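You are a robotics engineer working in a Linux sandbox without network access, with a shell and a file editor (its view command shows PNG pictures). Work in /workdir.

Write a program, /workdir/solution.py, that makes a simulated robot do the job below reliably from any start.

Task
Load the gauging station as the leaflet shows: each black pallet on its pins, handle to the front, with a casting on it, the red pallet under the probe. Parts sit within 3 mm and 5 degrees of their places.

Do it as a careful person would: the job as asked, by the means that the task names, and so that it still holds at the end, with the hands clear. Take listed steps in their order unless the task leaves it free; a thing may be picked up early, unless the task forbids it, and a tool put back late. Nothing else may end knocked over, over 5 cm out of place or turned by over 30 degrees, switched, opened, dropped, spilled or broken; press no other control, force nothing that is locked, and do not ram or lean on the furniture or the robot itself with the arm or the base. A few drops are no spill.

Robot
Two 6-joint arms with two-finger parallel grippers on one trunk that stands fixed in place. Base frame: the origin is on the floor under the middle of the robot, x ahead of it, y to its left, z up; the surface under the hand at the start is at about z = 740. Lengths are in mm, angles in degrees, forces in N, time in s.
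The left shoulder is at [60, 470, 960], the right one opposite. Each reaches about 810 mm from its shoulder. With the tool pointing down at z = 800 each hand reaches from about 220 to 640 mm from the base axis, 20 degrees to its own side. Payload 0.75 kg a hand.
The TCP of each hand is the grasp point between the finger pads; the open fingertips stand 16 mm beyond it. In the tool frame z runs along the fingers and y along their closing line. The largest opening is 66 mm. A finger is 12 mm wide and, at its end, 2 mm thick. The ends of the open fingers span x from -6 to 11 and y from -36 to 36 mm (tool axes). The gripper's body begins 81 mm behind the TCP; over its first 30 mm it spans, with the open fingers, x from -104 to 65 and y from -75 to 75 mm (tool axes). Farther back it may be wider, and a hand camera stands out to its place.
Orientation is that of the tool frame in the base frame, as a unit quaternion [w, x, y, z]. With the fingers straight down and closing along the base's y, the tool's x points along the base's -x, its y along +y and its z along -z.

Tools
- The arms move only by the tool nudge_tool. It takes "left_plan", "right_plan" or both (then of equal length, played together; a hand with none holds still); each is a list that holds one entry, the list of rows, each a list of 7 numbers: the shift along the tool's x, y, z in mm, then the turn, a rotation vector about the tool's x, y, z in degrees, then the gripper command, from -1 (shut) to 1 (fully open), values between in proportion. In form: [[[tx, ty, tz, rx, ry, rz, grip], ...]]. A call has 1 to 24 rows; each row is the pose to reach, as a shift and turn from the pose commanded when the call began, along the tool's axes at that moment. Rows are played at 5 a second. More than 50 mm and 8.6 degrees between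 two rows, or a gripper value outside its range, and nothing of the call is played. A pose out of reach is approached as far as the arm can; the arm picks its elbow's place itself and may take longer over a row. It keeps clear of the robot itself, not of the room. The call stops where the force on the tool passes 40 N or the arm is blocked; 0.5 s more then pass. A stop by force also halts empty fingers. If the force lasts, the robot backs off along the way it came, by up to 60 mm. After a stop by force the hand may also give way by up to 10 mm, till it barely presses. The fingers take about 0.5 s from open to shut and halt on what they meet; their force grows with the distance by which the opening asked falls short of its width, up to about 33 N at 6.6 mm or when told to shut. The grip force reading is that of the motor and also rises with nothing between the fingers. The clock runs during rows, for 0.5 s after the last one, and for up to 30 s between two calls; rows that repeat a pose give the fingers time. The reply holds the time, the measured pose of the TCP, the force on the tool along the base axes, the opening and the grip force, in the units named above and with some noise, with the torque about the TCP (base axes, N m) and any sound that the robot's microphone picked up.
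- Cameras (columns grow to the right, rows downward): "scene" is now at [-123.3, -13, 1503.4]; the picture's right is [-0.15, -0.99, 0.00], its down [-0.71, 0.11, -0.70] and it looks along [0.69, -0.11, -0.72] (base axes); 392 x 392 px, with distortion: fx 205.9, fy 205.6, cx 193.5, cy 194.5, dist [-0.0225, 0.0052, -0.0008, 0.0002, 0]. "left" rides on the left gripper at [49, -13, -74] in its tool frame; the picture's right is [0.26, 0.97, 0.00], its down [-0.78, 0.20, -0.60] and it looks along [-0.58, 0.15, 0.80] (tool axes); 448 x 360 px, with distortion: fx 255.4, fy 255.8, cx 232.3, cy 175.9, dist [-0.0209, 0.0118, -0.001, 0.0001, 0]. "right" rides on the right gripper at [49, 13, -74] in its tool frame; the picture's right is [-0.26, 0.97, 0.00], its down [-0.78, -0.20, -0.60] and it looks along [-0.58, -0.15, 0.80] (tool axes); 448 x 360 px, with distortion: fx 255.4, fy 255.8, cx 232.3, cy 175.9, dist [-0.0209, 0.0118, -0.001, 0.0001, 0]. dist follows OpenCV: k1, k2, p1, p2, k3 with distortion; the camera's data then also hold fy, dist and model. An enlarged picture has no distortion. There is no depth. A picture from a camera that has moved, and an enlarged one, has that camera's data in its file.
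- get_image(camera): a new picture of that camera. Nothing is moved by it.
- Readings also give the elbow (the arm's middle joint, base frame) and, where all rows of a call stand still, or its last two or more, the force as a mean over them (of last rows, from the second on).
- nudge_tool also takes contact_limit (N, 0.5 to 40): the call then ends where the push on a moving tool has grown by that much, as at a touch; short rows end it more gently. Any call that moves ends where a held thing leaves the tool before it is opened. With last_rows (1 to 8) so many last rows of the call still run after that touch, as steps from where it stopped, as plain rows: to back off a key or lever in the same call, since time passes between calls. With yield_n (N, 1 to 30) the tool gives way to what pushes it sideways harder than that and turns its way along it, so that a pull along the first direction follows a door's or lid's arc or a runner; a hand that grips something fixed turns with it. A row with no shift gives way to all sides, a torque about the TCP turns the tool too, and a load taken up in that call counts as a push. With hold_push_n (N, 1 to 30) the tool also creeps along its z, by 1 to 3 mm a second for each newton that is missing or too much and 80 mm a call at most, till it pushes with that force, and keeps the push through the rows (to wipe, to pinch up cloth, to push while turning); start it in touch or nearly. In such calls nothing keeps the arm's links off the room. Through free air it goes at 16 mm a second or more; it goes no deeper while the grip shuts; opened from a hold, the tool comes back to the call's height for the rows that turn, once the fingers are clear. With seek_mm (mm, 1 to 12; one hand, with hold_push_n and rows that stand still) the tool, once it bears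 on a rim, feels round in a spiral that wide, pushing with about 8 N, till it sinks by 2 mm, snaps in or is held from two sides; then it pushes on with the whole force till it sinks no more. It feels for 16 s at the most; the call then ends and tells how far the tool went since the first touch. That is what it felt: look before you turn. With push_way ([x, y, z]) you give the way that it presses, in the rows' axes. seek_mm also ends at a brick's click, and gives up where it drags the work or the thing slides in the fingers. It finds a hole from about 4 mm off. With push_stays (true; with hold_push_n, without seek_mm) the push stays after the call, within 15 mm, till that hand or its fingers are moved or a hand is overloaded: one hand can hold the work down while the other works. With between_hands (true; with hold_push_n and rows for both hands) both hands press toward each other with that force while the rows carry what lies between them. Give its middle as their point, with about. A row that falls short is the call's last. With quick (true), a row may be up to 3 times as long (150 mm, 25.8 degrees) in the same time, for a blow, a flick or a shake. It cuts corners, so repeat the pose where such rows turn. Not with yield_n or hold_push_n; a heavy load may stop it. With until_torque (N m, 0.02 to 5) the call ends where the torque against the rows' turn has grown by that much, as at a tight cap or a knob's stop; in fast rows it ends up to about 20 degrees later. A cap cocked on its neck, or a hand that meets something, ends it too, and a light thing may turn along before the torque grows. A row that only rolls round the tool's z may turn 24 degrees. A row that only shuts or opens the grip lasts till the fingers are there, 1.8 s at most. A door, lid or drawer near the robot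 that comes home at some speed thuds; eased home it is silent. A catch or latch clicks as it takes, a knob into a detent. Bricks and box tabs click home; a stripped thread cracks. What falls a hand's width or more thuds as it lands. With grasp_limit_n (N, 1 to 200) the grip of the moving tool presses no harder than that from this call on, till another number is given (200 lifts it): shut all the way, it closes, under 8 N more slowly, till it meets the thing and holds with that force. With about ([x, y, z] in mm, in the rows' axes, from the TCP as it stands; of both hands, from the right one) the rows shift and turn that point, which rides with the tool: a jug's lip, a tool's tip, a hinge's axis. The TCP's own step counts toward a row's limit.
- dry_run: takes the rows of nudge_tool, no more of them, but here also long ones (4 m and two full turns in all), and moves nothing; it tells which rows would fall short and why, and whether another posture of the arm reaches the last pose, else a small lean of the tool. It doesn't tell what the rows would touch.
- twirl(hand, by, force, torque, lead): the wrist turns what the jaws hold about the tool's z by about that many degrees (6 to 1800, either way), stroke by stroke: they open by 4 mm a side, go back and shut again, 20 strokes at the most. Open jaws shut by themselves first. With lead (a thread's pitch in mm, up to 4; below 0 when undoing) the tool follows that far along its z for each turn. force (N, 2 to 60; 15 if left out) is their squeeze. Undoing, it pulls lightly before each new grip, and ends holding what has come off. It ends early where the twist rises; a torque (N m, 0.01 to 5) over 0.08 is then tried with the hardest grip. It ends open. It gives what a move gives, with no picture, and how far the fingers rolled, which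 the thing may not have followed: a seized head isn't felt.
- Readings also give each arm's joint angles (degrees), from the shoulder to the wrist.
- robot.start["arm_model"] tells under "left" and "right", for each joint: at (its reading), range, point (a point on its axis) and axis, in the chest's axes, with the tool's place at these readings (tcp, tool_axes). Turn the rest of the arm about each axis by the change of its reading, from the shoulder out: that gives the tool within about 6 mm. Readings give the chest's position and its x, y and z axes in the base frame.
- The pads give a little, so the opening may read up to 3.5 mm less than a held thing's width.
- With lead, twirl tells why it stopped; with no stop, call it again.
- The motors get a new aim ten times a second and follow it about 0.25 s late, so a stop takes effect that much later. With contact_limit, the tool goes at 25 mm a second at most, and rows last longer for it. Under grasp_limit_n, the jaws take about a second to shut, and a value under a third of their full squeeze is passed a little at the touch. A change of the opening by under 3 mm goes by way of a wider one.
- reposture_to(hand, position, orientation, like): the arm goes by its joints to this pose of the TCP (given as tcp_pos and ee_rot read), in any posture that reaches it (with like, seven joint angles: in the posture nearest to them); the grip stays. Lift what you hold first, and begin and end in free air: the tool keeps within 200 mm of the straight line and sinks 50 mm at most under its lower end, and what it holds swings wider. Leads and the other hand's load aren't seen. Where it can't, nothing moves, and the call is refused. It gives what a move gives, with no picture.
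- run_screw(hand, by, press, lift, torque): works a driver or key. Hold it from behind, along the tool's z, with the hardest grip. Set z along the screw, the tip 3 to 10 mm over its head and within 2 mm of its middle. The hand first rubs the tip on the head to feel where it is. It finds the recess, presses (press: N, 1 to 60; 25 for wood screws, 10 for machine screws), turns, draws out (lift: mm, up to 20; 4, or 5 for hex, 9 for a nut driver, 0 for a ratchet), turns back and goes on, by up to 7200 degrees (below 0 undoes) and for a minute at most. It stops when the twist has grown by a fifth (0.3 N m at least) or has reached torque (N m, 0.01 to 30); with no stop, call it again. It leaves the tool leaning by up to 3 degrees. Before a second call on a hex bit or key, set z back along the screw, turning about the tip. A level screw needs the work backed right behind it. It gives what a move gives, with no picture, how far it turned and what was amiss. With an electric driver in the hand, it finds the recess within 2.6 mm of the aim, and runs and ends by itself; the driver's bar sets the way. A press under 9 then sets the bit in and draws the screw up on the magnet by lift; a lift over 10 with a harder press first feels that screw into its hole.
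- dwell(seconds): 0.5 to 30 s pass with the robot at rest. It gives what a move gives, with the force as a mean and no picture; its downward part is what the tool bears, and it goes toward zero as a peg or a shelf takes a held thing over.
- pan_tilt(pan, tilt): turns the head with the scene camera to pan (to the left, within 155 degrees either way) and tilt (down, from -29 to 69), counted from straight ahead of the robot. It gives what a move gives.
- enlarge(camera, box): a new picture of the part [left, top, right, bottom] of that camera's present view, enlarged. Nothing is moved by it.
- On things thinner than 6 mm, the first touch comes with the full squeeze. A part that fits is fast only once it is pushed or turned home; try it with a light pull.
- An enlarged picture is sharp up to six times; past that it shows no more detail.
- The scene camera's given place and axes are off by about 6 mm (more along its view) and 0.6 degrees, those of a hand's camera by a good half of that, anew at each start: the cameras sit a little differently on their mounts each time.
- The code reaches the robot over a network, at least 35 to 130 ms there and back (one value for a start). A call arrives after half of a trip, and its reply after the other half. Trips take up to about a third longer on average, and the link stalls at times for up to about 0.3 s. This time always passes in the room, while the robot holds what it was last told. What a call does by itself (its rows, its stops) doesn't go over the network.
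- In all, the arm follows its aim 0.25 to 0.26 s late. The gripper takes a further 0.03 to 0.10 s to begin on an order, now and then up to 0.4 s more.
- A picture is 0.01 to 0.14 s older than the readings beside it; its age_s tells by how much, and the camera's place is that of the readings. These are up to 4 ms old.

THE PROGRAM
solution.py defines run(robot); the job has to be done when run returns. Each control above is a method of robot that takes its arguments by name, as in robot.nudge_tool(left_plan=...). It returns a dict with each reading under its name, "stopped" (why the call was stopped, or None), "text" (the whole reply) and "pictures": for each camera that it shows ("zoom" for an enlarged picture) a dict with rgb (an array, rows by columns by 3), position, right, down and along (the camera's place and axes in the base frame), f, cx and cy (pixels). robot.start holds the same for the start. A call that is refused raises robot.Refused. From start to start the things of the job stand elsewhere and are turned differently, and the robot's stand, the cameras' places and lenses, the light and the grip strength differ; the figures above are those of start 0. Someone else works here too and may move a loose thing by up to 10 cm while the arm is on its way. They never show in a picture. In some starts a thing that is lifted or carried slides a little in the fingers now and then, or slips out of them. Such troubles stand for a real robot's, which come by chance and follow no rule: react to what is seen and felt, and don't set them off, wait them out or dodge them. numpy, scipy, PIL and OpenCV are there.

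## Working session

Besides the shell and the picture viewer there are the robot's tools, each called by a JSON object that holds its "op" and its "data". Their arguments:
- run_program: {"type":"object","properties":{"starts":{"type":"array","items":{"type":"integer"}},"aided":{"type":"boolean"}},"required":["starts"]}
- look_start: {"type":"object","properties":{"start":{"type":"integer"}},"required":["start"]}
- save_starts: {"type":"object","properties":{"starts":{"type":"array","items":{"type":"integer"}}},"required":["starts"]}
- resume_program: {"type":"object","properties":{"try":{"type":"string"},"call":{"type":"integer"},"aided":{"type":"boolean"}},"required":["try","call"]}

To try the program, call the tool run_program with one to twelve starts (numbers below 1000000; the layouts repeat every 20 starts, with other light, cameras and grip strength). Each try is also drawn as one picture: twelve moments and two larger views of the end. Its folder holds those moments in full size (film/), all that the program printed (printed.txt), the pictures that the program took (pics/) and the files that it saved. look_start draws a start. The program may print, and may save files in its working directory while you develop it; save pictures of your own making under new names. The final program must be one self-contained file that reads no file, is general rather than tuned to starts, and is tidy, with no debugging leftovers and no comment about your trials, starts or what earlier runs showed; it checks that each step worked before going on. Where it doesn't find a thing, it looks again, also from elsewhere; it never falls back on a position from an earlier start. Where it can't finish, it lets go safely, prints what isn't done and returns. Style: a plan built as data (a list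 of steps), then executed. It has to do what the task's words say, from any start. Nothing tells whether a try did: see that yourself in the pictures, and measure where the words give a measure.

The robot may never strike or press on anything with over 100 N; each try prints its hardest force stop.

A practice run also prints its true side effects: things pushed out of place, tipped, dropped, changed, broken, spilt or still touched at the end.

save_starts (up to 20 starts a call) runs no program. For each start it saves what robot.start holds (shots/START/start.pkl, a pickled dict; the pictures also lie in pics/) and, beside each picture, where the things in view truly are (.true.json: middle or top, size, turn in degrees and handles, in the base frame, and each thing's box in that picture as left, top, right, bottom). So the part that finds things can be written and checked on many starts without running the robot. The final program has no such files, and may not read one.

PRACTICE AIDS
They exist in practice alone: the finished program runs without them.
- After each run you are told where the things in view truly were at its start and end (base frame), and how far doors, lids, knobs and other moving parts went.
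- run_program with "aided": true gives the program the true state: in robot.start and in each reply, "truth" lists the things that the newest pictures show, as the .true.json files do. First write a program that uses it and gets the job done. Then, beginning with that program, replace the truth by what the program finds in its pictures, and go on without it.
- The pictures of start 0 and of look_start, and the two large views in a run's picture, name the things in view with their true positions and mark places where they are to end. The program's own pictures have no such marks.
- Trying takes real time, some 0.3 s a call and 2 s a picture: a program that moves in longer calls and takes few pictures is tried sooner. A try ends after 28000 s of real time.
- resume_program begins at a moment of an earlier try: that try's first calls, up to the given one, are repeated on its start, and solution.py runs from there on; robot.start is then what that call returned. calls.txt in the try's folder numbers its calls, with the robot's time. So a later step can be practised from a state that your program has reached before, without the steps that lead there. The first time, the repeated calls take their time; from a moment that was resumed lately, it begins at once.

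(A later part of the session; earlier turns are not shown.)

```bash
cd /workdir && cat src/f_hand.py src/h_cell.py
```

```text
# ---------------------------------------------------------------- the hands

FINGERTIP = np.array([2.7, 0, 15.4])  # the middle of the fingers' ends, in the tool's frame
WEIGHTS = {"black": (1.0, (-15, 0, 11)), "red": (1.3, (-12, 0, 14)), "casting": (0.15, (0, 0, 8))}  # with their middles
CLOSE_SHARE = 0.6  # of a thing's edges, those that must show in a hand's picture


def rod(first, second):
    """A pose at one point whose z points to the other."""
    along = (second - first) / norm(second - first)
    across = np.cross(along, [0.01, 0.02, 1])
    across /= norm(across)
    return frame(first, np.column_stack([across, np.cross(along, across), along]))


def lightness(view):
    """How light each pixel is, against the light parts of the picture."""
    light = view.rgb.max(axis=2)
    return light / np.percentile(light, 80)


def locate(views, shape, expected, screens, reach):
    """The best fit of a shape within reach mm of an expected pose, in the camera's frame."""
    slack, place = (30, 30, 30, 8, 8, 8), expected[:3, 3]
    reach_px = min(75, reach * views[0].f[0] / max(place[2], 100))
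    best = fit(views, shape, expected, screens, slack=slack)
    for tilt, enough in ((4, 0.85), (9, 0.8), (15, 0.75)):
        if best.share < enough:
            leans = [tilt * turn((0, 0, yaw))[0] for yaw in range(0, 360, 90 if tilt < 5 else 45)]
            changes = [(scale, 0) for scale in (0.94, 1, 1.06)] + [(1, lean) for lean in leans]
            guesses = [frame(place * scale, turn(roll * place / norm(place) + lean) @ expected[:3, :3])
                       for scale, lean in changes for roll in (0, -3, 3, -6, 6)]
            starts = search(views[0], shape, guesses, screens, reach_px, 2.5)[:6]
            best = max([best] + [fit(views, shape, start, screens, slack=slack) for _, start in starts],
                       key=lambda result: result.merit)
    if best.count >= 30:
        best = fit(views, shape, best.pose, screens, slack=slack, reaches=(3, 2, 1.5))
    return best


class Hand(Arm):
    """An arm with its camera. What the cameras see ties the motors' readings to the room."""

    def __init__(self, robot, name):
        super().__init__(robot, name)
        self.lens = View(robot.start["pictures"][name])
        self.told_mount = self.mount = inv(self.pose) @ self.lens.pose  # the camera, in the tool's frame
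        self.shift, self.twist = np.zeros(3), np.eye(3)
        self.load = self.grasp = self.hold = None  # what it carries, by which grip, and at what pose to the tool
        self.rest = frame((330, 480 * self.side, 1100), tool(0))

    @property
    def place(self):
        """The tool's pose in the room."""
        return self.in_room(self.pose)

    @place.setter
    def place(self, place):
        self.shift, self.twist = place[:3, 3] - self.pose[:3, 3], place[:3, :3] @ self.pose[:3, :3].T

    @property
    def camera(self):
        return self.place @ self.mount

    def in_room(self, pose):
        """Where the tool is when the motors read a pose."""
        return frame(pose[:3, 3] + self.shift, self.twist @ pose[:3, :3])

    def reading(self, place):
        """What the motors read with the tool at a place, or at each of many."""
        pose = np.array(place)
        pose[..., :3, 3] -= self.shift
        pose[..., :3, :3] = self.twist.T @ pose[..., :3, :3]
        return pose

    def angles(self, place):
        return self.joints(self.reading(place))

    def leeway(self, place):
        """How many degrees the nearest joint has left at a place, or at each of many."""
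        angles = self.angles(place)
        return np.minimum(angles - JOINT_RANGE[:, 0], JOINT_RANGE[:, 1] - angles).min(axis=-1)

    def carry(self, thing, grip=None):
        """From now on it holds this thing, or nothing."""
        self.load, self.weight = thing, 0.0
        if thing:
            self.grasp, self.hold = grip, inv(grip.pose)
            self.weight, middle = WEIGHTS[thing.kind]
            self.weight_at = apply(self.hold, middle)

    def move(self, place, pace=12.0, **options):
        return self.go(self.reading(place), pace, **options)

    def parts(self, place=None):
        """Its gripper, links and load as things, here or at another place."""
        place = self.place if place is None else place
        elbow, wrist, _ = self.links(self.joints(place))
        parts = [Thing("gripper", place, GRIPPER), Thing("fingers", place, fingers_shape(round(self.width))),
                 Thing("link", rod(self.shoulder, elbow), LINK), Thing("link", rod(elbow, wrist), LINK)]
        return parts + ([Thing(self.load.kind, place @ self.hold)] if self.load else [])

    def view_of(self, picture):
        view = View(picture)
        self.pose = view.pose @ inv(self.told_mount)
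        return view

    def look(self):
        return self.view_of(self.robot.get_image(camera=self.name)["pictures"][self.name])

    def zoom(self, points, reach=15):
        """An enlarged picture of the part of its view that lies within about reach mm of these points."""
        lens = self.lens
        pixels = lens.pixels(apply(inv(self.camera), points))
        size = (lens.size - 1) * np.clip((np.ptp(pixels, axis=0) + 1.6 * reach) / lens.size, 0.2, 1).max()
        corner = np.clip((pixels.min(axis=0) + pixels.max(axis=0) - size) / 2, 0, lens.size - 1 - size)
        part = np.concatenate([corner, corner + size]).astype(int).tolist()
        return self.view_of(self.robot.enlarge(camera=self.name, box=part)["pictures"]["zoom"])

    def screens(self, things):
        """What may stand before its camera, its own fingers included."""
        return screens_of(things, self.camera) + [(fingers_shape(round(self.width)), inv(self.mount), 1.0)]

    def in_view(self, place, points):
        """How many of the points would be well inside its picture, with the hand at a place."""
        points = apply(inv(place), points)
        points = apply(inv(self.mount), points[~fingers_shape(FULL_OPENING).hides(self.mount[:3, 3], points, 4)])
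        return self.lens.shows(self.lens.pixels(points), 25).sum()

    def calibrate(self):
        """Find how the camera sits on its mount, from the outline of the open fingers.

        They are what stays dark as the hand moves over other backgrounds."""
        told, slack, light = inv(self.told_mount), (5, 5, 5, 0.2, 0.2, 0.2), lightness(self.lens)
        for yaw in (0, 25, -25):
            self.go(self.rest @ level(0, 0, 0, yaw), 40)
            view, shape = self.look(), fingers_shape(round(self.width))
            light = np.maximum(light, lightness(view))
            view.rgb = np.dstack([200 * np.clip(light, 0.3, 0.6)] * 3).astype(np.float32)
            fits = [fit([view], shape, told @ frame(offset), prior=told, slack=slack, reaches=(14, 10, 6, 3, 2, 2, 2))
                    for offset in itertools.product((-6, 0, 6), repeat=3)]
            best = max(fits, key=lambda result: result.share)
            note(self.name, 'calibrate', best.share, six(inv(best.pose) @ told))  # DBG
            if best.share > 0.75:
                self.mount = inv(best.pose)
            if best.share > 0.93:
                break

    def insist(self, seen, kind):
        if seen.share < CLOSE_SHARE or seen.count < 30:
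            raise Trouble(f"the {self.name} hand doesn't see the {NOUNS[kind]}")

    def seek(self, thing, others, reach):
        """A thing's pose in the room, within reach mm of where it should be."""
        views = [self.zoom(thing.points, reach)]
        shape, expected, screens = CLOSE_SHAPES[thing.kind], inv(self.camera) @ thing.pose, self.screens(others)
        seen = locate(views, shape, expected, screens, reach)
        debug(f'{self.name} {thing.kind}', views[0], [(shape, seen.pose, screens)], seen); note('   off', six(inv(expected) @ seen.pose)); keep_seek(views, thing.kind, expected, screens, reach, seen, shape)  # DBG
        self.insist(seen, thing.kind)
        return self.camera @ seen.pose

    def sight(self, views, things, others, centre, reach):
        """Tell the hand's place from pictures of things that stand still round a centre, past the others."""
        camera, screens = self.camera, self.screens([])
        for within in (reach, 4):
            group = Shape([moved_edges(outlines(things, others, camera), inv(centre))])
            seen = locate(views, group, inv(camera) @ centre, screens, within)
            if within == reach: keep_seek(views, 'group ' + things[0].kind, inv(camera) @ centre, screens, reach, seen, group)  # DBG
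            camera = centre @ inv(seen.pose)
        debug(f'{self.name} sights {things[0].kind}', views[0], [(group, seen.pose, screens)], seen)  # DBG
        self.insist(seen, things[0].kind)
        self.place = camera @ inv(self.mount)
        note('   corr', self.name, 'q', self.joints(self.pose).round(1), 'shift', self.shift, 'twist', rotvec(self.twist))  # DBG

# ---------------------------------------------------------------- the work

PATCH = Shape([arc(0, 0, 10, radius, DARK, count=50) for radius in (30, 70, 110)])  # a patch of the table to look at


def is_home(thing, seat, camera, above=0.0, tilt=3.5):
    """Whether a part is on its seat, or at most that far above: not beside it, nor up on the pins or the spigot.

    A picture tells less along the line of sight than across it."""
    off, sight = inv(seat) @ thing.pose, apply(inv(seat), camera[:3, 3])
    off[2, 3] -= np.clip(off[2, 3], 0, above)
    along, across = abs(off[:3, 3] @ sight) / norm(sight), norm(np.cross(off[:3, 3], sight)) / norm(sight)
    limits = 5, 2.2, 0.4 * HANDLING[thing.kind].entry, tilt, 3.5
    return np.less((along, across, off[2, 3], tilt_of(off), abs(yaw_of(off))), limits).all()


class Cell:
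    """The two hands and the moves that load the station."""

    def __init__(self, robot, plan):
        self.plan, self.layout = plan, Layout(robot)
        self.hands = [Hand(robot, "left"), Hand(robot, "right")]
        self.shifts = []  # how far the hands were seen to be from their readings
        self.blamed = []  # hands and places that have failed
        self.relayed = []  # where parts have been set down since the last one was seated

    def steps_left(self):
        return [step for step in self.plan if step not in self.layout.seated]

    def other(self, hand):
        return self.hands[hand is self.hands[0]]

    def obstacles(self, hand):
        return self.layout.besides(hand.load, self.other(hand).load) + self.other(hand).parts()

    def was_relayed(self, thing):
        return any(norm(thing.pose[:3, 3] - spot) < 30 for spot in self.relayed)

    def failures(self, hand, place, distance=15, angle=14):
        """How often it has failed near this place."""
        return sum(hand is each and np.less(gap(place, there), (distance, angle)).all() for each, there in self.blamed)

    # ---- getting about

    def prepare(self):
        for hand in self.hands:
            hand.calibrate()
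            hand.reposture(hand.rest)
        self.layout.find_station()

    def trust_readings(self, hand):
        """Take a hand to be off its readings by no more than is usual."""
        hand.shift, hand.twist = np.median(self.shifts or [np.zeros(3)], axis=0), np.eye(3)

    def travel(self, hand, goal, path=None):
        things = self.obstacles(hand)
        if hand.load:
            path = route(hand, hand.place, goal, things, keep_level=True)
        path = path or route(hand, hand.place, goal, things)
        if not path:
            raise Trouble(f"the {hand.name} hand has no free way", hand, goal)
        arrived = hand.follow(hand.reading(path))
        self.check_grip(hand)
        if not arrived:
            raise Trouble(f"the {hand.name} hand didn't get to its place", hand, goal)

    def park(self, hand):
        for _ in range(4):
            try:
                if gap(hand.pose, hand.rest)[0] > 30:
                    self.travel(hand, shifted(hand.rest, *hand.shift))
                break
            except Trouble as trouble:
                print(trouble)
                hand.move(raised(hand, hand.place, hand.place[2, 3] + 40), 8, free=False)
        self.trust_readings(hand)
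        if hand.opening != FULL_OPENING:
            hand.grip(FULL_OPENING)
        hand.reposture(hand.rest)

    def post(self, hand, centre, scenes, obstacles):
        """Bring a hand to where its camera sees the scenes well; false if there is no such place."""
        places = itertools.islice(lookouts(hand, centre, scenes, obstacles), 60)
        for place in sorted(places, key=lambda place: self.failures(hand, place, 70, 180))[:15]:
            path = route(hand, hand.place, place, self.obstacles(hand))
            if path:
                self.travel(hand, place, path)
                return True
        return False

    # ---- knowing where the things are

    def survey(self):
        """Look at the whole table from the head, then with a hand's camera while a part is missing."""
        layout = self.layout
        layout.review()
        for centre in layout.hiding_places():
            if any(map(layout.lacks, PARTS)):
                self.look_round(centre)
        layout.confirm_steps()
        note('things', ' '.join(t.kind[0] + '*' * (t in layout.seated.values()) + '?' * bool(t in layout.loose() and is_askew(t)) for t in layout.things))  # DBG

    def look_round(self, centre):
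        layout, hand = self.layout, min(self.hands, key=lambda each: norm(each.shoulder - centre))
        try:
            if self.post(hand, centre, [([Thing("patch", frame(centre), PATCH)], layout.things)], self.obstacles(hand)):
                view = hand.look()
                with contextlib.suppress(Trouble):
                    hand.sight([view], layout.landmarks(), layout.besides(*layout.landmarks()), frame(centre), 45)
                view.pose = hand.camera
                layout.search(view, hand.parts()[1:2])
                debug('round', view, [(t.shape, inv(view.pose) @ t.pose) for t in layout.things])  # DBG
        except Trouble as trouble:
            print(trouble)
        self.park(hand)

    # ---- one part from one place to another

    def choose(self, thing, takes, to_seat):
        """The best move from one of the takes: to the part's seat if it may go there, or else to a free spot."""
        layout, things = self.layout, self.layout.besides(thing)
        seat = layout.seat_of(next(step for step in self.steps_left() if step.kind == thing.kind))
        x, z = HANDLING[thing.kind].approach[0]
        way = [seat[:3, :3] @ (x, 0, z)]
        leaves = holds(self.hands, thing.kind, seat, way, things if to_seat else things[:1], seating=True)
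        for group in (takes, leaves):
            scores = np.array([hold.score * 0.4 ** self.failures(hold.hand, hold.place) for hold in group])
            for hold, score in zip(group, scores):
                hold.raw = score  # DBG
                hold.score = score / scores.max()
        moves = direct_moves(thing, takes, leaves) if to_seat else []
        if all(move.score < 0.45 for move in moves):
            moves += relay_moves(thing, takes, leaves, things, self.relayed)
        for move in sorted(moves, key=lambda move: -move.score)[:10]:
            laden = copy.copy(move.take.hand)
            laden.carry(thing, move.take.grip)
            if route(laden, move.take.hover, move.leave.hover, things + self.other(move.take.hand).parts(), True):
                return move
        return None

    def approach(self, thing, hold):
        """Bring the open fingers round a part, as the hand's own camera sees it."""
        hand, layout = hold.hand, self.layout
        self.travel(hand, standoff(hold.place, LOOK_DISTANCES[0]))
        for distance, reach in zip(LOOK_DISTANCES, (45, 10)):
            if distance < LOOK_DISTANCES[0]:
                hand.move(standoff(hold.place, distance))
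            before = hand.place
            try:
                hand.sight([hand.look()], [thing], layout.besides(thing), thing.pose, reach)
                if gap(before, hand.place)[0] > 0.8 * reach or norm(rotvec(hand.twist)) > 14:
                    thing.pose, hand.place = before @ inv(hand.place) @ thing.pose, before
                    raise Trouble(f"the {NOUNS[thing.kind]} isn't where it was seen")
            except Trouble as trouble:
                layout.doubted.append(thing)
                raise Trouble(str(trouble), hand, hold.place)
        if not is_askew(thing):
            self.shifts.append(hand.shift)
            self.trust_readings(self.other(hand))
        if not hand.can_reach(hand.reading(hold.place)):
            raise Trouble(f"the {hand.name} hand can't reach the {NOUNS[thing.kind]} that way", hand, hold.place)
        hand.grip(hold.grip.opening)
        hand.move(standoff(hold.place, 8), 8)
        for _ in range(3):
            hand.move(hold.place, 4, free=False)
            note('   at grip', six(inv(hold.pose) @ hand.place @ hand_hold(hold)))  # DBG
            if gap(hand.place, hold.place)[0] < 2.5:
                break
        if gap(hand.place, hold.place)[0] > 4.5:
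            raise Trouble(f"the {hand.name} hand doesn't get round the {NOUNS[thing.kind]}", hand, hold.place)

    def take(self, thing, hold):
        hand, (low, high) = hold.hand, hold.grip.width
        thing.pose = hold.pose
        self.approach(thing, hold)
        hand.grip(0)
        note('   width', hand.width)  # DBG
        hand.carry(thing, hold.grip)
        start = hand.place
        if not low < hand.width < high:
            self.release(hand)
            raise Trouble(f"the fingers don't close rightly on the {NOUNS[thing.kind]}", hand, hold.place)
        if not self.lift(hand, hold.way):
            hand.move(start, 6, free=False)
            self.release(hand)
            raise Trouble(f"the {NOUNS[thing.kind]} doesn't come free", hand, hold.place)

    def lift(self, hand, way):
        start = hand.place
        risen = all(hand.move(shifted(start, *shift), 8) for shift in way)
        self.check_grip(hand)
        return risen

    def check_grip(self, hand):
        """If the load has slipped out, it is to be looked for beneath the hand."""
        thing = hand.load
        if thing and hand.width < 6:
            thing.pose = hand.place @ hand.hold
            note('LOST at', six(thing.pose), 'width', hand.width)  # DBG
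            self.layout.doubted.append(thing)
            hand.carry(None)
            raise Trouble(f"the {NOUNS[thing.kind]} has slipped out of the fingers")

    def release(self, hand):
        hand.load.pose = hand.place @ hand.hold
        hand.carry(None)
        hand.grip(hand.grasp.opening)
        hand.move(standoff(hand.place, LOOK_DISTANCES[0]), 8)

    def set_down(self, hold):
        hand, thing = hold.hand, hold.hand.load
        self.travel(hand, hold.hover)
        lowest = apply(hold.place @ hand.hold, thing.shape.skin)[:, 2].min() - hold.pose[2, 3]
        hand.move(shifted(hold.place, z=8 - lowest), 8)
        self.check_grip(hand)
        hand.move(shifted(hold.place, z=-3 - min(lowest, 2)), 3, free=False)
        self.release(hand)
        thing.pose = hold.pose
        self.relayed.append(hold.pose[:3, 3])

    # ---- seating a part, while the other hand watches

    def post_watcher(self, hold):
        hand, layout = hold.hand, self.layout
        ends, others = [hand.parts(), hand.parts(hold.place)], layout.besides(hand.load)
        scenes = [(parts[-1:], others + parts[:-1]) for parts in ends]
        scenes.append((layout.landmarks(), layout.besides(hand.load, *layout.landmarks()) + ends[0]))
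        centre = np.mean([parts[-1].pose[:3, 3] for parts in ends], axis=0)
        obstacles = others + ends[0] + ends[1] + hand.parts(standoff(hold.place, LOOK_DISTANCES[0]))
        if not self.post(self.other(hand), centre, scenes, obstacles):
            raise Trouble("there is no place to watch from", hand, hold.place)

    def tie(self, hand, seat):
        """Tell the watching hand's place from the station, and the carrying hand's from its load."""
        watcher, landmarks = self.other(hand), self.layout.landmarks()
        others = self.layout.besides(hand.load, *landmarks)
        watcher.sight([watcher.look()], landmarks, others + hand.parts(), seat, 45)
        self.watch(hand, 30)
        close = watcher.zoom(apply(seat, box(-60, 60, -50, 50, -22, 0)))
        watcher.sight([close, watcher.look()], landmarks, others + hand.parts(), seat, 5)

    def watch(self, hand, reach=15):
        """Tell a hand's place from where the other one sees its load, or else how the load has turned in it."""
        watcher, before, (*parts, carried) = self.other(hand), hand.place, hand.parts()
        seen = watcher.seek(carried, self.layout.besides(hand.load) + parts, reach)
        hand.place = seen @ inv(hand.hold)
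        if norm(rotvec(hand.twist)) > 11:
            hand.place, hand.hold = before, inv(before) @ seen
            note('   TURNED', six(hand.hold @ hand.grasp.pose))  # DBG

    def post_and_tie(self, hold):
        hand, watcher = hold.hand, self.other(hold.hand)
        for _ in range(3):
            self.post_watcher(hold)
            places = hand.place, watcher.place
            try:
                return self.tie(hand, hold.pose)
            except Trouble as trouble:
                print(trouble)
                note('RETRY', trouble)  # DBG
                hand.place, watcher.place = places
                self.check_grip(hand)
                self.blamed.append((watcher, watcher.place))
        raise Trouble(f"the {NOUNS[hand.load.kind]} can't be watched going in", hand, hold.place)

    def insert(self, hold):
        """Lower the load onto its pins or spigot, setting it right as the other hand sees it."""
        hand, seat, kind = hold.hand, hold.pose, hold.hand.load.kind
        handling, aim = HANDLING[kind], np.zeros(2)

        def goal(x, y, z):
            return seat @ frame((aim[0] + x, aim[1] + y, z)) @ inv(hand.hold)

        def offset():
            self.check_grip(hand)
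            self.watch(hand)
            note('   LOAD', six(inv(seat) @ hand.place @ hand.hold), 'shift', hand.shift, 'twist', rotvec(hand.twist), 'el', hand.joints(hand.pose)[2].round(), 'aim', aim)  # DBG
            return inv(seat) @ hand.place @ hand.hold

        def bring(x, z, pace=6, **options):
            if hand.angles(goal(x, 0, z))[2] < STRETCHED:
                raise Trouble(f"the {hand.name} hand can't reach the seat that way", hand, hold.place)
            hand.move(goal(x, 0, z), pace, **options)
            return offset()

        def wiggle():
            circle = [(1.5 * np.cos(angle), 1.5 * np.sin(angle)) for angle in np.radians(np.arange(0, 720, 60))]
            hand.follow(hand.reading([goal(x, y, handling.last - 1) for x, y in circle + [(0, 0)]]), free=False)
            return offset()

        def is_in():
            return is_home(hand.parts()[-1], seat, self.other(hand).camera, *handling.play)

        for x, z in handling.approach:
            off = bring(x, z)
        for _ in range(12):
            if is_in() or norm(off[:2, 3] - aim) < 1.6 and norm(rotvec(off)) < 2:
                off = bring(0, handling.last, 3, free=False)
                if not is_in():  # it has drifted on its way down
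                    aim = np.clip(aim - 0.7 * off[:2, 3], -2.5, 2.5)
                    if off[2, 3] < handling.entry + 1:
                        wiggle()
                if is_in():
                    return
            if gap(inv(hand.hold), hand.grasp.pose)[1] > 18:
                raise Trouble(f"the {NOUNS[kind]} has turned in the fingers", hand, hold.place)
            off = bring(*handling.approach[-1], 4)
        raise Trouble(f"the {NOUNS[kind]} doesn't go in", hand, hold.place)

    def seat(self, step, hold):
        hand, watcher, thing = hold.hand, self.other(hold.hand), hold.hand.load
        self.travel(hand, hold.hover)
        self.post_and_tie(hold)
        self.insert(hold)
        self.release(hand)
        thing.pose = hold.pose
        thing.pose = watcher.seek(thing, self.layout.besides(thing) + hand.parts(), 15)
        note('   FINAL', six(inv(hold.pose) @ thing.pose))  # DBG
        if not is_home(thing, hold.pose, watcher.camera):
            raise Trouble(f"the {NOUNS[thing.kind]} doesn't sit right")
        thing.pose, self.layout.seated[step], self.relayed = hold.pose, thing, []
        self.park(watcher)

    def next_move(self, step):
        """Parts that lie askew come first, from the top down; then the fitting ones, till one has a fair move."""
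        layout, seated, moves = self.layout, Thing(step.kind, self.layout.seat_of(step)), []
        askew = sorted(filter(is_askew, layout.loose()), key=lambda thing: -thing.points[:, 2].mean())
        fitting = [thing for thing in layout.loose() if thing.kind == step.kind and thing not in askew]
        fitting.sort(key=lambda thing: (not self.was_relayed(thing), thing.pose[1, 3]))
        for thing in askew + fitting:
            things = layout.besides(thing)
            in_the_way = [other for other in askew if other is not thing]
            to_seat = thing.kind == step.kind and apart(seated, in_the_way, 10) >= 10
            if to_seat or thing in askew:
                takes = (holds(self.hands, thing.kind, thing.pose, way, things) for way in ways_out(thing, things))
                move = self.choose(thing, next(filter(None, takes), []), to_seat)
                if move and (thing in askew or move.score > 0.3):
                    return move
                moves += [move] if move else []
        if not moves:
            raise Stuck(f"no {NOUNS[step.kind]} can be brought to its seat")
        return max(moves, key=lambda move: move.score)

    def advance(self, step):
        """One move toward a step."""
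        move = self.next_move(step)
        note('move', move.thing.kind, move.take.hand.name, round(move.score, 2), 'raw', round(move.take.raw, 2), round(getattr(move.leave, 'raw', 0), 2), 'grip z', move.take.grip.pose[:3, 2], 'at', move.take.grip.pose[0, 3].round(), 'seat' if move.leave.seating else move.leave.pose[:2, 3], 'from', six(move.thing.pose))  # DBG
        self.take(move.thing, move.take)
        if move.leave.seating:
            self.seat(step, move.leave)
        else:
            self.set_down(move.leave)
        self.park(move.take.hand)

    # ---- after a mishap

    def put_away(self, hand):
        """Set the load on a free spot; failing that, lower it onto what lies beneath."""
        thing, things = hand.load, self.layout.besides(hand.load)
        try:
            self.lift(hand, ways_out(hand.parts()[-1], things)[0])
            thing.pose = hand.place @ hand.hold
            move = self.choose(thing, [Hold(hand, hand.grasp, thing.pose, [(0, 0, 0)])], False)
            if move:
                self.set_down(move.leave)
        except Trouble as trouble:
            print(trouble)
        if hand.load:
            hand.move(shifted(hand.place, z=-fall(hand.parts()[-1], things) - 2), 4, free=False)
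            self.release(hand)

    def recover(self, trouble):
        """Put down what is still held, and get both hands out of the way."""
        if isinstance(trouble, Trouble) and trouble.blame:
            self.blamed.append(trouble.blame)
        for hand in sorted(self.hands, key=lambda each: each.load is not None):
            if hand.load:
                self.put_away(hand)
            elif gap(hand.pose, hand.rest)[0] > 30 and clearance(hand, hand.place, self.obstacles(hand)) < MARGIN:
                hand.move(standoff(hand.place, 40), 8)
            self.park(hand)
```

{"op": "run_program", "data": {"starts": [512345,830141,264982,719303,150764,982226,447187,603528,371849,58290,895611,126432]}}

```text
start 512345: the program ran to its end; ended at 711 s after 326 calls; force stops 0; side effects: none; picture: runs/058_start512345/film.png
truly, at the start (base frame, mm): small pallet middle [283.0, 367.0, 757.0], turned -178.0 degrees; small casting middle [284.0, 151.0, 754.0], turned -77.0 degrees; small pallet middle [493.0, 353.0, 757.0], turned 175.0 degrees; small casting middle [289.0, 52.0, 754.0], turned 7.0 degrees; small pallet middle [320.0, -332.0, 757.0], turned 19.0 degrees; small casting middle [262.0, -55.0, 754.0], turned -117.0 degrees; small master pallet middle [497.0, -340.0, 759.0], turned -92.0 degrees; casting tray middle [273.0, 57.0, 747.0], turned -94.0 degrees; leaflet middle [696.0, 154.0, 873.0], turned -84.0 degrees
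truly, at the end (base frame, mm): small pallet middle [436.0, 85.0, 819.0], turned -90.0 degrees; small casting middle [460.0, 185.0, 834.0], turned -90.0 degrees; small pallet middle [436.0, 185.0, 819.0], turned -90.0 degrees; small casting middle [460.0, 85.0, 834.0], turned 31.0 degrees; small pallet middle [436.0, -15.0, 819.0], turned -90.0 degrees; small casting middle [460.0, -15.0, 834.0], turned 150.0 degrees; small master pallet middle [460.0, -184.0, 779.0], turned 0.0 degrees
For the black pallet in the middle nest: the left hand doesn't see the black pallet.
The station is loaded.

start 830141: the program ran to its end; ended at 803 s after 364 calls; force stops 0; side effects: none; picture: runs/058_start830141/film.png
truly, at the start (base frame, mm): small pallet middle [253.0, 131.0, 757.0], turned -163.0 degrees; small casting middle [268.0, -90.0, 754.0], turned -71.0 degrees; small pallet middle [423.0, 218.0, 757.0], turned 152.0 degrees; small casting middle [268.0, -185.0, 754.0], turned -54.0 degrees; small pallet middle [246.0, -444.0, 757.0], turned 1.0 degrees; small casting middle [276.0, -280.0, 754.0], turned -37.0 degrees; small master pallet middle [442.0, -527.0, 759.0], turned 63.0 degrees; casting tray middle [268.0, -185.0, 747.0], turned -88.0 degrees; leaflet middle [681.0, 62.0, 873.0], turned -81.0 degrees
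truly, at the end (base frame, mm): small pallet middle [436.0, -65.0, 819.0], turned -90.0 degrees; small casting middle [460.0, 35.0, 834.0], turned 150.0 degrees; small pallet middle [436.0, 35.0, 819.0], turned -90.0 degrees; small casting middle [460.0, -65.0, 834.0], turned -90.0 degrees; small pallet middle [436.0, -165.0, 819.0], turned -90.0 degrees; small casting middle [460.0, -165.0, 834.0], turned -30.0 degrees; small master pallet middle [460.0, -334.0, 779.0], turned 0.0 degrees
For the black pallet in the left nest: the left hand doesn't see the black pallet.
The station is loaded.

start 264982: the program ran to its end; ended at 694 s after 324 calls; force stops 0; side effects: none; picture: runs/058_start264982/film.png
truly, at the start (base frame, mm): small pallet middle [321.0, 175.0, 757.0], turned 177.0 degrees; small casting middle [325.0, -50.0, 754.0], turned -148.0 degrees; small pallet middle [510.0, 210.0, 757.0], turned 176.0 degrees; small casting middle [329.0, -160.0, 754.0], turned -52.0 degrees; small pallet middle [360.0, -468.0, 757.0], turned 29.0 degrees; small casting middle [340.0, -254.0, 754.0], turned -35.0 degrees; small master pallet middle [607.0, -471.0, 759.0], turned 80.0 degrees; casting tray middle [329.0, -160.0, 747.0], turned -86.0 degrees
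truly, at the end (base frame, mm): small pallet middle [486.0, -65.0, 819.0], turned -90.0 degrees; small casting middle [510.0, 35.0, 834.0], turned -150.0 degrees; small pallet middle [486.0, 35.0, 819.0], turned -90.0 degrees; small casting middle [510.0, -64.0, 834.0], turned -30.0 degrees; small pallet middle [486.0, -165.0, 819.0], turned -90.0 degrees; small casting middle [510.0, -164.0, 834.0], turned -30.0 degrees; small master pallet middle [510.0, -334.0, 779.0], turned 0.0 degrees
The station is loaded.

start 719303: the program ran to its end; ended at 654 s after 307 calls; force stops 0; side effects: none; picture: runs/058_start719303/film.png
truly, at the start (base frame, mm): small pallet middle [250.0, 403.0, 757.0], turned -175.0 degrees; small casting middle [294.0, 145.0, 754.0], turned -81.0 degrees; small pallet middle [412.0, 428.0, 757.0], turned 179.0 degrees; small casting middle [277.0, 52.0, 754.0], turned -64.0 degrees; small pallet middle [255.0, -199.0, 757.0], turned 10.0 degrees; small casting middle [256.0, -53.0, 754.0], turned -89.0 degrees; small master pallet middle [409.0, -321.0, 759.0], turned -67.0 degrees; casting tray middle [277.0, 52.0, 747.0], turned -98.0 degrees; leaflet middle [703.0, 218.0, 873.0], turned -92.0 degrees
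truly, at the end (base frame, mm): small pallet middle [436.0, 135.0, 819.0], turned -90.0 degrees; small casting middle [460.0, 235.0, 834.0], turned -90.0 degrees; small pallet middle [436.0, 235.0, 819.0], turned -90.0 degrees; small casting middle [460.0, 135.0, 834.0], turned -90.0 degrees; small pallet middle [436.0, 35.0, 819.0], turned -90.0 degrees; small casting middle [461.0, 35.0, 834.0], turned -30.0 degrees; small master pallet middle [460.0, -134.0, 779.0], turned 1.0 degrees
The station is loaded.

start 150764: the program ran to its end; ended at 897 s after 419 calls; force stops 0; side effects: none; picture: runs/058_start150764/film.png
truly, at the start (base frame, mm): small pallet middle [273.0, 176.0, 757.0], turned 177.0 degrees; small casting middle [255.0, -106.0, 754.0], turned -66.0 degrees; small pallet middle [402.0, 198.0, 757.0], turned 175.0 degrees; small casting middle [263.0, -201.0, 754.0], turned -49.0 degrees; small pallet middle [321.0, -493.0, 757.0], turned -6.0 degrees; small casting middle [279.0, -295.0, 754.0], turned -32.0 degrees; small master pallet middle [521.0, -512.0, 759.0], turned -127.0 degrees; casting tray middle [263.0, -201.0, 747.0], turned -83.0 degrees
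truly, at the end (base frame, mm): small pallet middle [436.0, -65.0, 819.0], turned -90.0 degrees; small casting middle [461.0, 35.0, 834.0], turned -150.0 degrees; small pallet middle [436.0, 35.0, 819.0], turned -90.0 degrees; small casting middle [461.0, -65.0, 834.0], turned 148.0 degrees; small pallet middle [436.0, -165.0, 819.0], turned -90.0 degrees; small casting middle [460.0, -165.0, 834.0], turned -30.0 degrees; small master pallet middle [460.0, -334.0, 779.0], turned 0.0 degrees
The left arm was stopped: stopped in row 19 (left hand): the held thing left the tool; the commanded pose is now the measured one
For the black pallet in the middle nest: the black pallet has slipped out of the fingers.
The right arm was stopped: stopped in row 12 (right hand): the held thing left the tool; the commanded pose is now the measured one
For the red pallet under the probe: the red pallet has slipped out of the fingers.
For the red pallet under the probe: the red pallet doesn't go in.
The station is loaded.

start 982226: the program ran to its end; ended at 690 s after 325 calls; force stops 0; side effects: none; picture: runs/058_start982226/film.png
truly, at the start (base frame, mm): small pallet middle [353.0, 290.0, 757.0], turned -167.0 degrees; small casting middle [404.0, 54.0, 754.0], turned -77.0 degrees; small pallet middle [518.0, 412.0, 757.0], turned 163.0 degrees; small casting middle [394.0, -41.0, 754.0], turned -60.0 degrees; small pallet middle [363.0, -331.0, 757.0], turned 19.0 degrees; small casting middle [391.0, -136.0, 754.0], turned -43.0 degrees; small master pallet middle [528.0, -348.0, 759.0], turned -11.0 degrees; casting tray middle [394.0, -41.0, 747.0], turned -94.0 degrees
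truly, at the end (base frame, mm): small pallet middle [536.0, 85.0, 819.0], turned -90.0 degrees; small casting middle [560.0, 185.0, 834.0], turned -90.0 degrees; small pallet middle [536.0, 185.0, 819.0], turned -90.0 degrees; small casting middle [560.0, 85.0, 834.0], turned -30.0 degrees; small pallet middle [536.0, -15.0, 819.0], turned -90.0 degrees; small casting middle [560.0, -15.0, 834.0], turned 30.0 degrees; small master pallet middle [560.0, -184.0, 779.0], turned 0.0 degrees
The station is loaded.

start 447187: the program ran to its end; ended at 794 s after 367 calls; force stops 0; side effects: none; picture: runs/058_start447187/film.png
truly, at the start (base frame, mm): small pallet middle [249.0, 173.0, 757.0], turned -171.0 degrees; small casting middle [275.0, -26.0, 754.0], turned -68.0 degrees; small pallet middle [438.0, 296.0, 757.0], turned 159.0 degrees; small casting middle [279.0, -121.0, 754.0], turned -51.0 degrees; small pallet middle [281.0, -370.0, 757.0], turned -2.0 degrees; small casting middle [292.0, -215.0, 754.0], turned -34.0 degrees; small master pallet middle [450.0, -431.0, 759.0], turned -113.0 degrees; casting tray middle [279.0, -121.0, 747.0], turned -85.0 degrees; leaflet middle [703.0, 69.0, 873.0], turned -100.0 degrees
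truly, at the end (base frame, mm): small pallet middle [436.0, -15.0, 819.0], turned -90.0 degrees; small casting middle [460.0, 85.0, 834.0], turned -30.0 degrees; small pallet middle [436.0, 85.0, 819.0], turned -90.0 degrees; small casting middle [461.0, -15.0, 834.0], turned -30.0 degrees; small pallet middle [436.0, -115.0, 819.0], turned -90.0 degrees; small casting middle [460.0, -116.0, 834.0], turned -30.0 degrees; small master pallet middle [460.0, -284.0, 779.0], turned 0.0 degrees
For the black pallet in the right nest: the right hand doesn't see the black pallet.
The station is loaded.

start 603528: the program ran to its end; ended at 723 s after 342 calls; force stops 0; side effects: none; picture: runs/058_start603528/film.png
truly, at the start (base frame, mm): small pallet middle [367.0, 331.0, 757.0], turned -175.0 degrees; small casting middle [364.0, -33.0, 754.0], turned -62.0 degrees; small pallet middle [596.0, 321.0, 757.0], turned -3.0 degrees; small casting middle [378.0, -127.0, 754.0], turned -45.0 degrees; small pallet middle [368.0, -405.0, 757.0], turned -13.0 degrees; small casting middle [400.0, -220.0, 754.0], turned -28.0 degrees; small master pallet middle [507.0, -445.0, 759.0], turned 18.0 degrees; casting tray middle [378.0, -127.0, 747.0], turned -79.0 degrees
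truly, at the end (base frame, mm): small pallet middle [536.0, 35.0, 819.0], turned -90.0 degrees; small casting middle [560.0, 135.0, 834.0], turned -30.0 degrees; small pallet middle [536.0, 135.0, 819.0], turned -90.0 degrees; small casting middle [560.0, 35.0, 834.0], turned 30.0 degrees; small pallet middle [536.0, -65.0, 819.0], turned -90.0 degrees; small casting middle [560.0, -65.0, 834.0], turned -33.0 degrees; small master pallet middle [560.0, -234.0, 779.0], turned 0.0 degrees
For the black pallet in the right nest: the right hand doesn't see the black pallet.
The right arm was stopped: stopped in row 9 (right hand): the held thing left the tool; the commanded pose is now the measured one
For the red pallet under the probe: the red pallet has slipped out of the fingers.
The station is loaded.

start 371849: the program ran to its end; ended at 704 s after 331 calls; force stops 0; side effects: none; picture: runs/058_start371849/film.png
truly, at the start (base frame, mm): small pallet middle [259.0, 307.0, 757.0], turned 178.0 degrees; small casting middle [274.0, 12.0, 754.0], turned -69.0 degrees; small pallet middle [473.0, 335.0, 757.0], turned 180.0 degrees; small casting middle [294.0, -73.0, 754.0], turned -9.0 degrees; small pallet middle [294.0, -344.0, 757.0], turned 29.0 degrees; small casting middle [286.0, -177.0, 754.0], turned -35.0 degrees; small master pallet middle [521.0, -386.0, 759.0], turned -96.0 degrees; casting tray middle [276.0, -83.0, 747.0], turned -86.0 degrees
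truly, at the end (base frame, mm): small pallet middle [436.0, 35.0, 819.0], turned -90.0 degrees; small casting middle [461.0, 135.0, 834.0], turned -90.0 degrees; small pallet middle [436.0, 135.0, 819.0], turned -90.0 degrees; small casting middle [460.0, 34.0, 834.0], turned 29.0 degrees; small pallet middle [436.0, -65.0, 819.0], turned -90.0 degrees; small casting middle [460.0, -65.0, 834.0], turned -30.0 degrees; small master pallet middle [460.0, -234.0, 779.0], turned 0.0 degrees
The right arm was stopped: stopped in row 12 (right hand): the held thing left the tool; the commanded pose is now the measured one
For the black pallet in the right nest: the black pallet has slipped out of the fingers.
The station is loaded.

start 58290: the program ran to its end; ended at 860 s after 402 calls; force stops 0; side effects: none; picture: runs/058_start58290/film.png
truly, at the start (base frame, mm): small pallet middle [417.0, 384.0, 757.0], turned 178.0 degrees; small casting middle [457.0, 227.0, 754.0], turned -87.0 degrees; small pallet middle [609.0, 417.0, 757.0], turned 160.0 degrees; small casting middle [430.0, 135.0, 754.0], turned -70.0 degrees; small pallet middle [425.0, -260.0, 757.0], turned -4.0 degrees; small casting middle [411.0, 42.0, 754.0], turned -53.0 degrees; small master pallet middle [591.0, -332.0, 759.0], turned 85.0 degrees; casting tray middle [430.0, 135.0, 747.0], turned -104.0 degrees
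truly, at the end (base frame, mm): small pallet middle [586.0, 85.0, 819.0], turned -91.0 degrees; small casting middle [610.0, 186.0, 834.0], turned -90.0 degrees; small pallet middle [586.0, 185.0, 819.0], turned -90.0 degrees; small casting middle [610.0, 85.0, 834.0], turned -88.0 degrees; small pallet middle [586.0, -15.0, 819.0], turned -91.0 degrees; small casting middle [610.0, -15.0, 834.0], turned -90.0 degrees; small master pallet middle [610.0, -184.0, 779.0], turned 0.0 degrees
For the casting in the left nest: the left hand doesn't see the casting.
The station is loaded.

start 895611: the program ran to its end; ended at 689 s after 331 calls; force stops 0; side effects: none; picture: runs/058_start895611/film.png
truly, at the start (base frame, mm): small pallet middle [251.0, 345.0, 757.0], turned 174.0 degrees; small casting middle [272.0, 145.0, 754.0], turned -69.0 degrees; small pallet middle [444.0, 413.0, 757.0], turned 86.0 degrees; small casting middle [292.0, 47.0, 754.0], turned 27.0 degrees; small pallet middle [299.0, -212.0, 757.0], turned 28.0 degrees; small casting middle [283.0, -45.0, 754.0], turned -35.0 degrees; small master pallet middle [471.0, -317.0, 759.0], turned 152.0 degrees; casting tray middle [273.0, 50.0, 747.0], turned -86.0 degrees
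truly, at the end (base frame, mm): small pallet middle [436.0, 135.0, 819.0], turned -90.0 degrees; small casting middle [460.0, 235.0, 834.0], turned -90.0 degrees; small pallet middle [436.0, 235.0, 819.0], turned -90.0 degrees; small casting middle [460.0, 135.0, 834.0], turned 30.0 degrees; small pallet middle [436.0, 35.0, 819.0], turned -90.0 degrees; small casting middle [460.0, 35.0, 834.0], turned -90.0 degrees; small master pallet middle [460.0, -134.0, 779.0], turned 1.0 degrees
The station is loaded.

start 126432: the program ran to its end; ended at 698 s after 311 calls; force stops 0; side effects: none; picture: runs/058_start126432/film.png
truly, at the start (base frame, mm): small pallet middle [278.0, 259.0, 757.0], turned -173.0 degrees; small casting middle [308.0, -25.0, 754.0], turned -71.0 degrees; small pallet middle [440.0, 308.0, 757.0], turned -17.0 degrees; small casting middle [281.0, -132.0, 754.0], turned -64.0 degrees; small pallet middle [247.0, -407.0, 757.0], turned 0.0 degrees; small casting middle [271.0, -227.0, 754.0], turned -47.0 degrees; small master pallet middle [452.0, -388.0, 759.0], turned 50.0 degrees; casting tray middle [281.0, -132.0, 747.0], turned -98.0 degrees
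truly, at the end (base frame, mm): small pallet middle [436.0, 35.0, 819.0], turned -90.0 degrees; small casting middle [460.0, 134.0, 834.0], turned -30.0 degrees; small pallet middle [436.0, 135.0, 819.0], turned -90.0 degrees; small casting middle [460.0, 35.0, 834.0], turned 30.0 degrees; small pallet middle [436.0, -65.0, 819.0], turned -91.0 degrees; small casting middle [459.0, -65.0, 834.0], turned 90.0 degrees; small master pallet middle [460.0, -234.0, 779.0], turned 1.0 degrees
The station is loaded.
```

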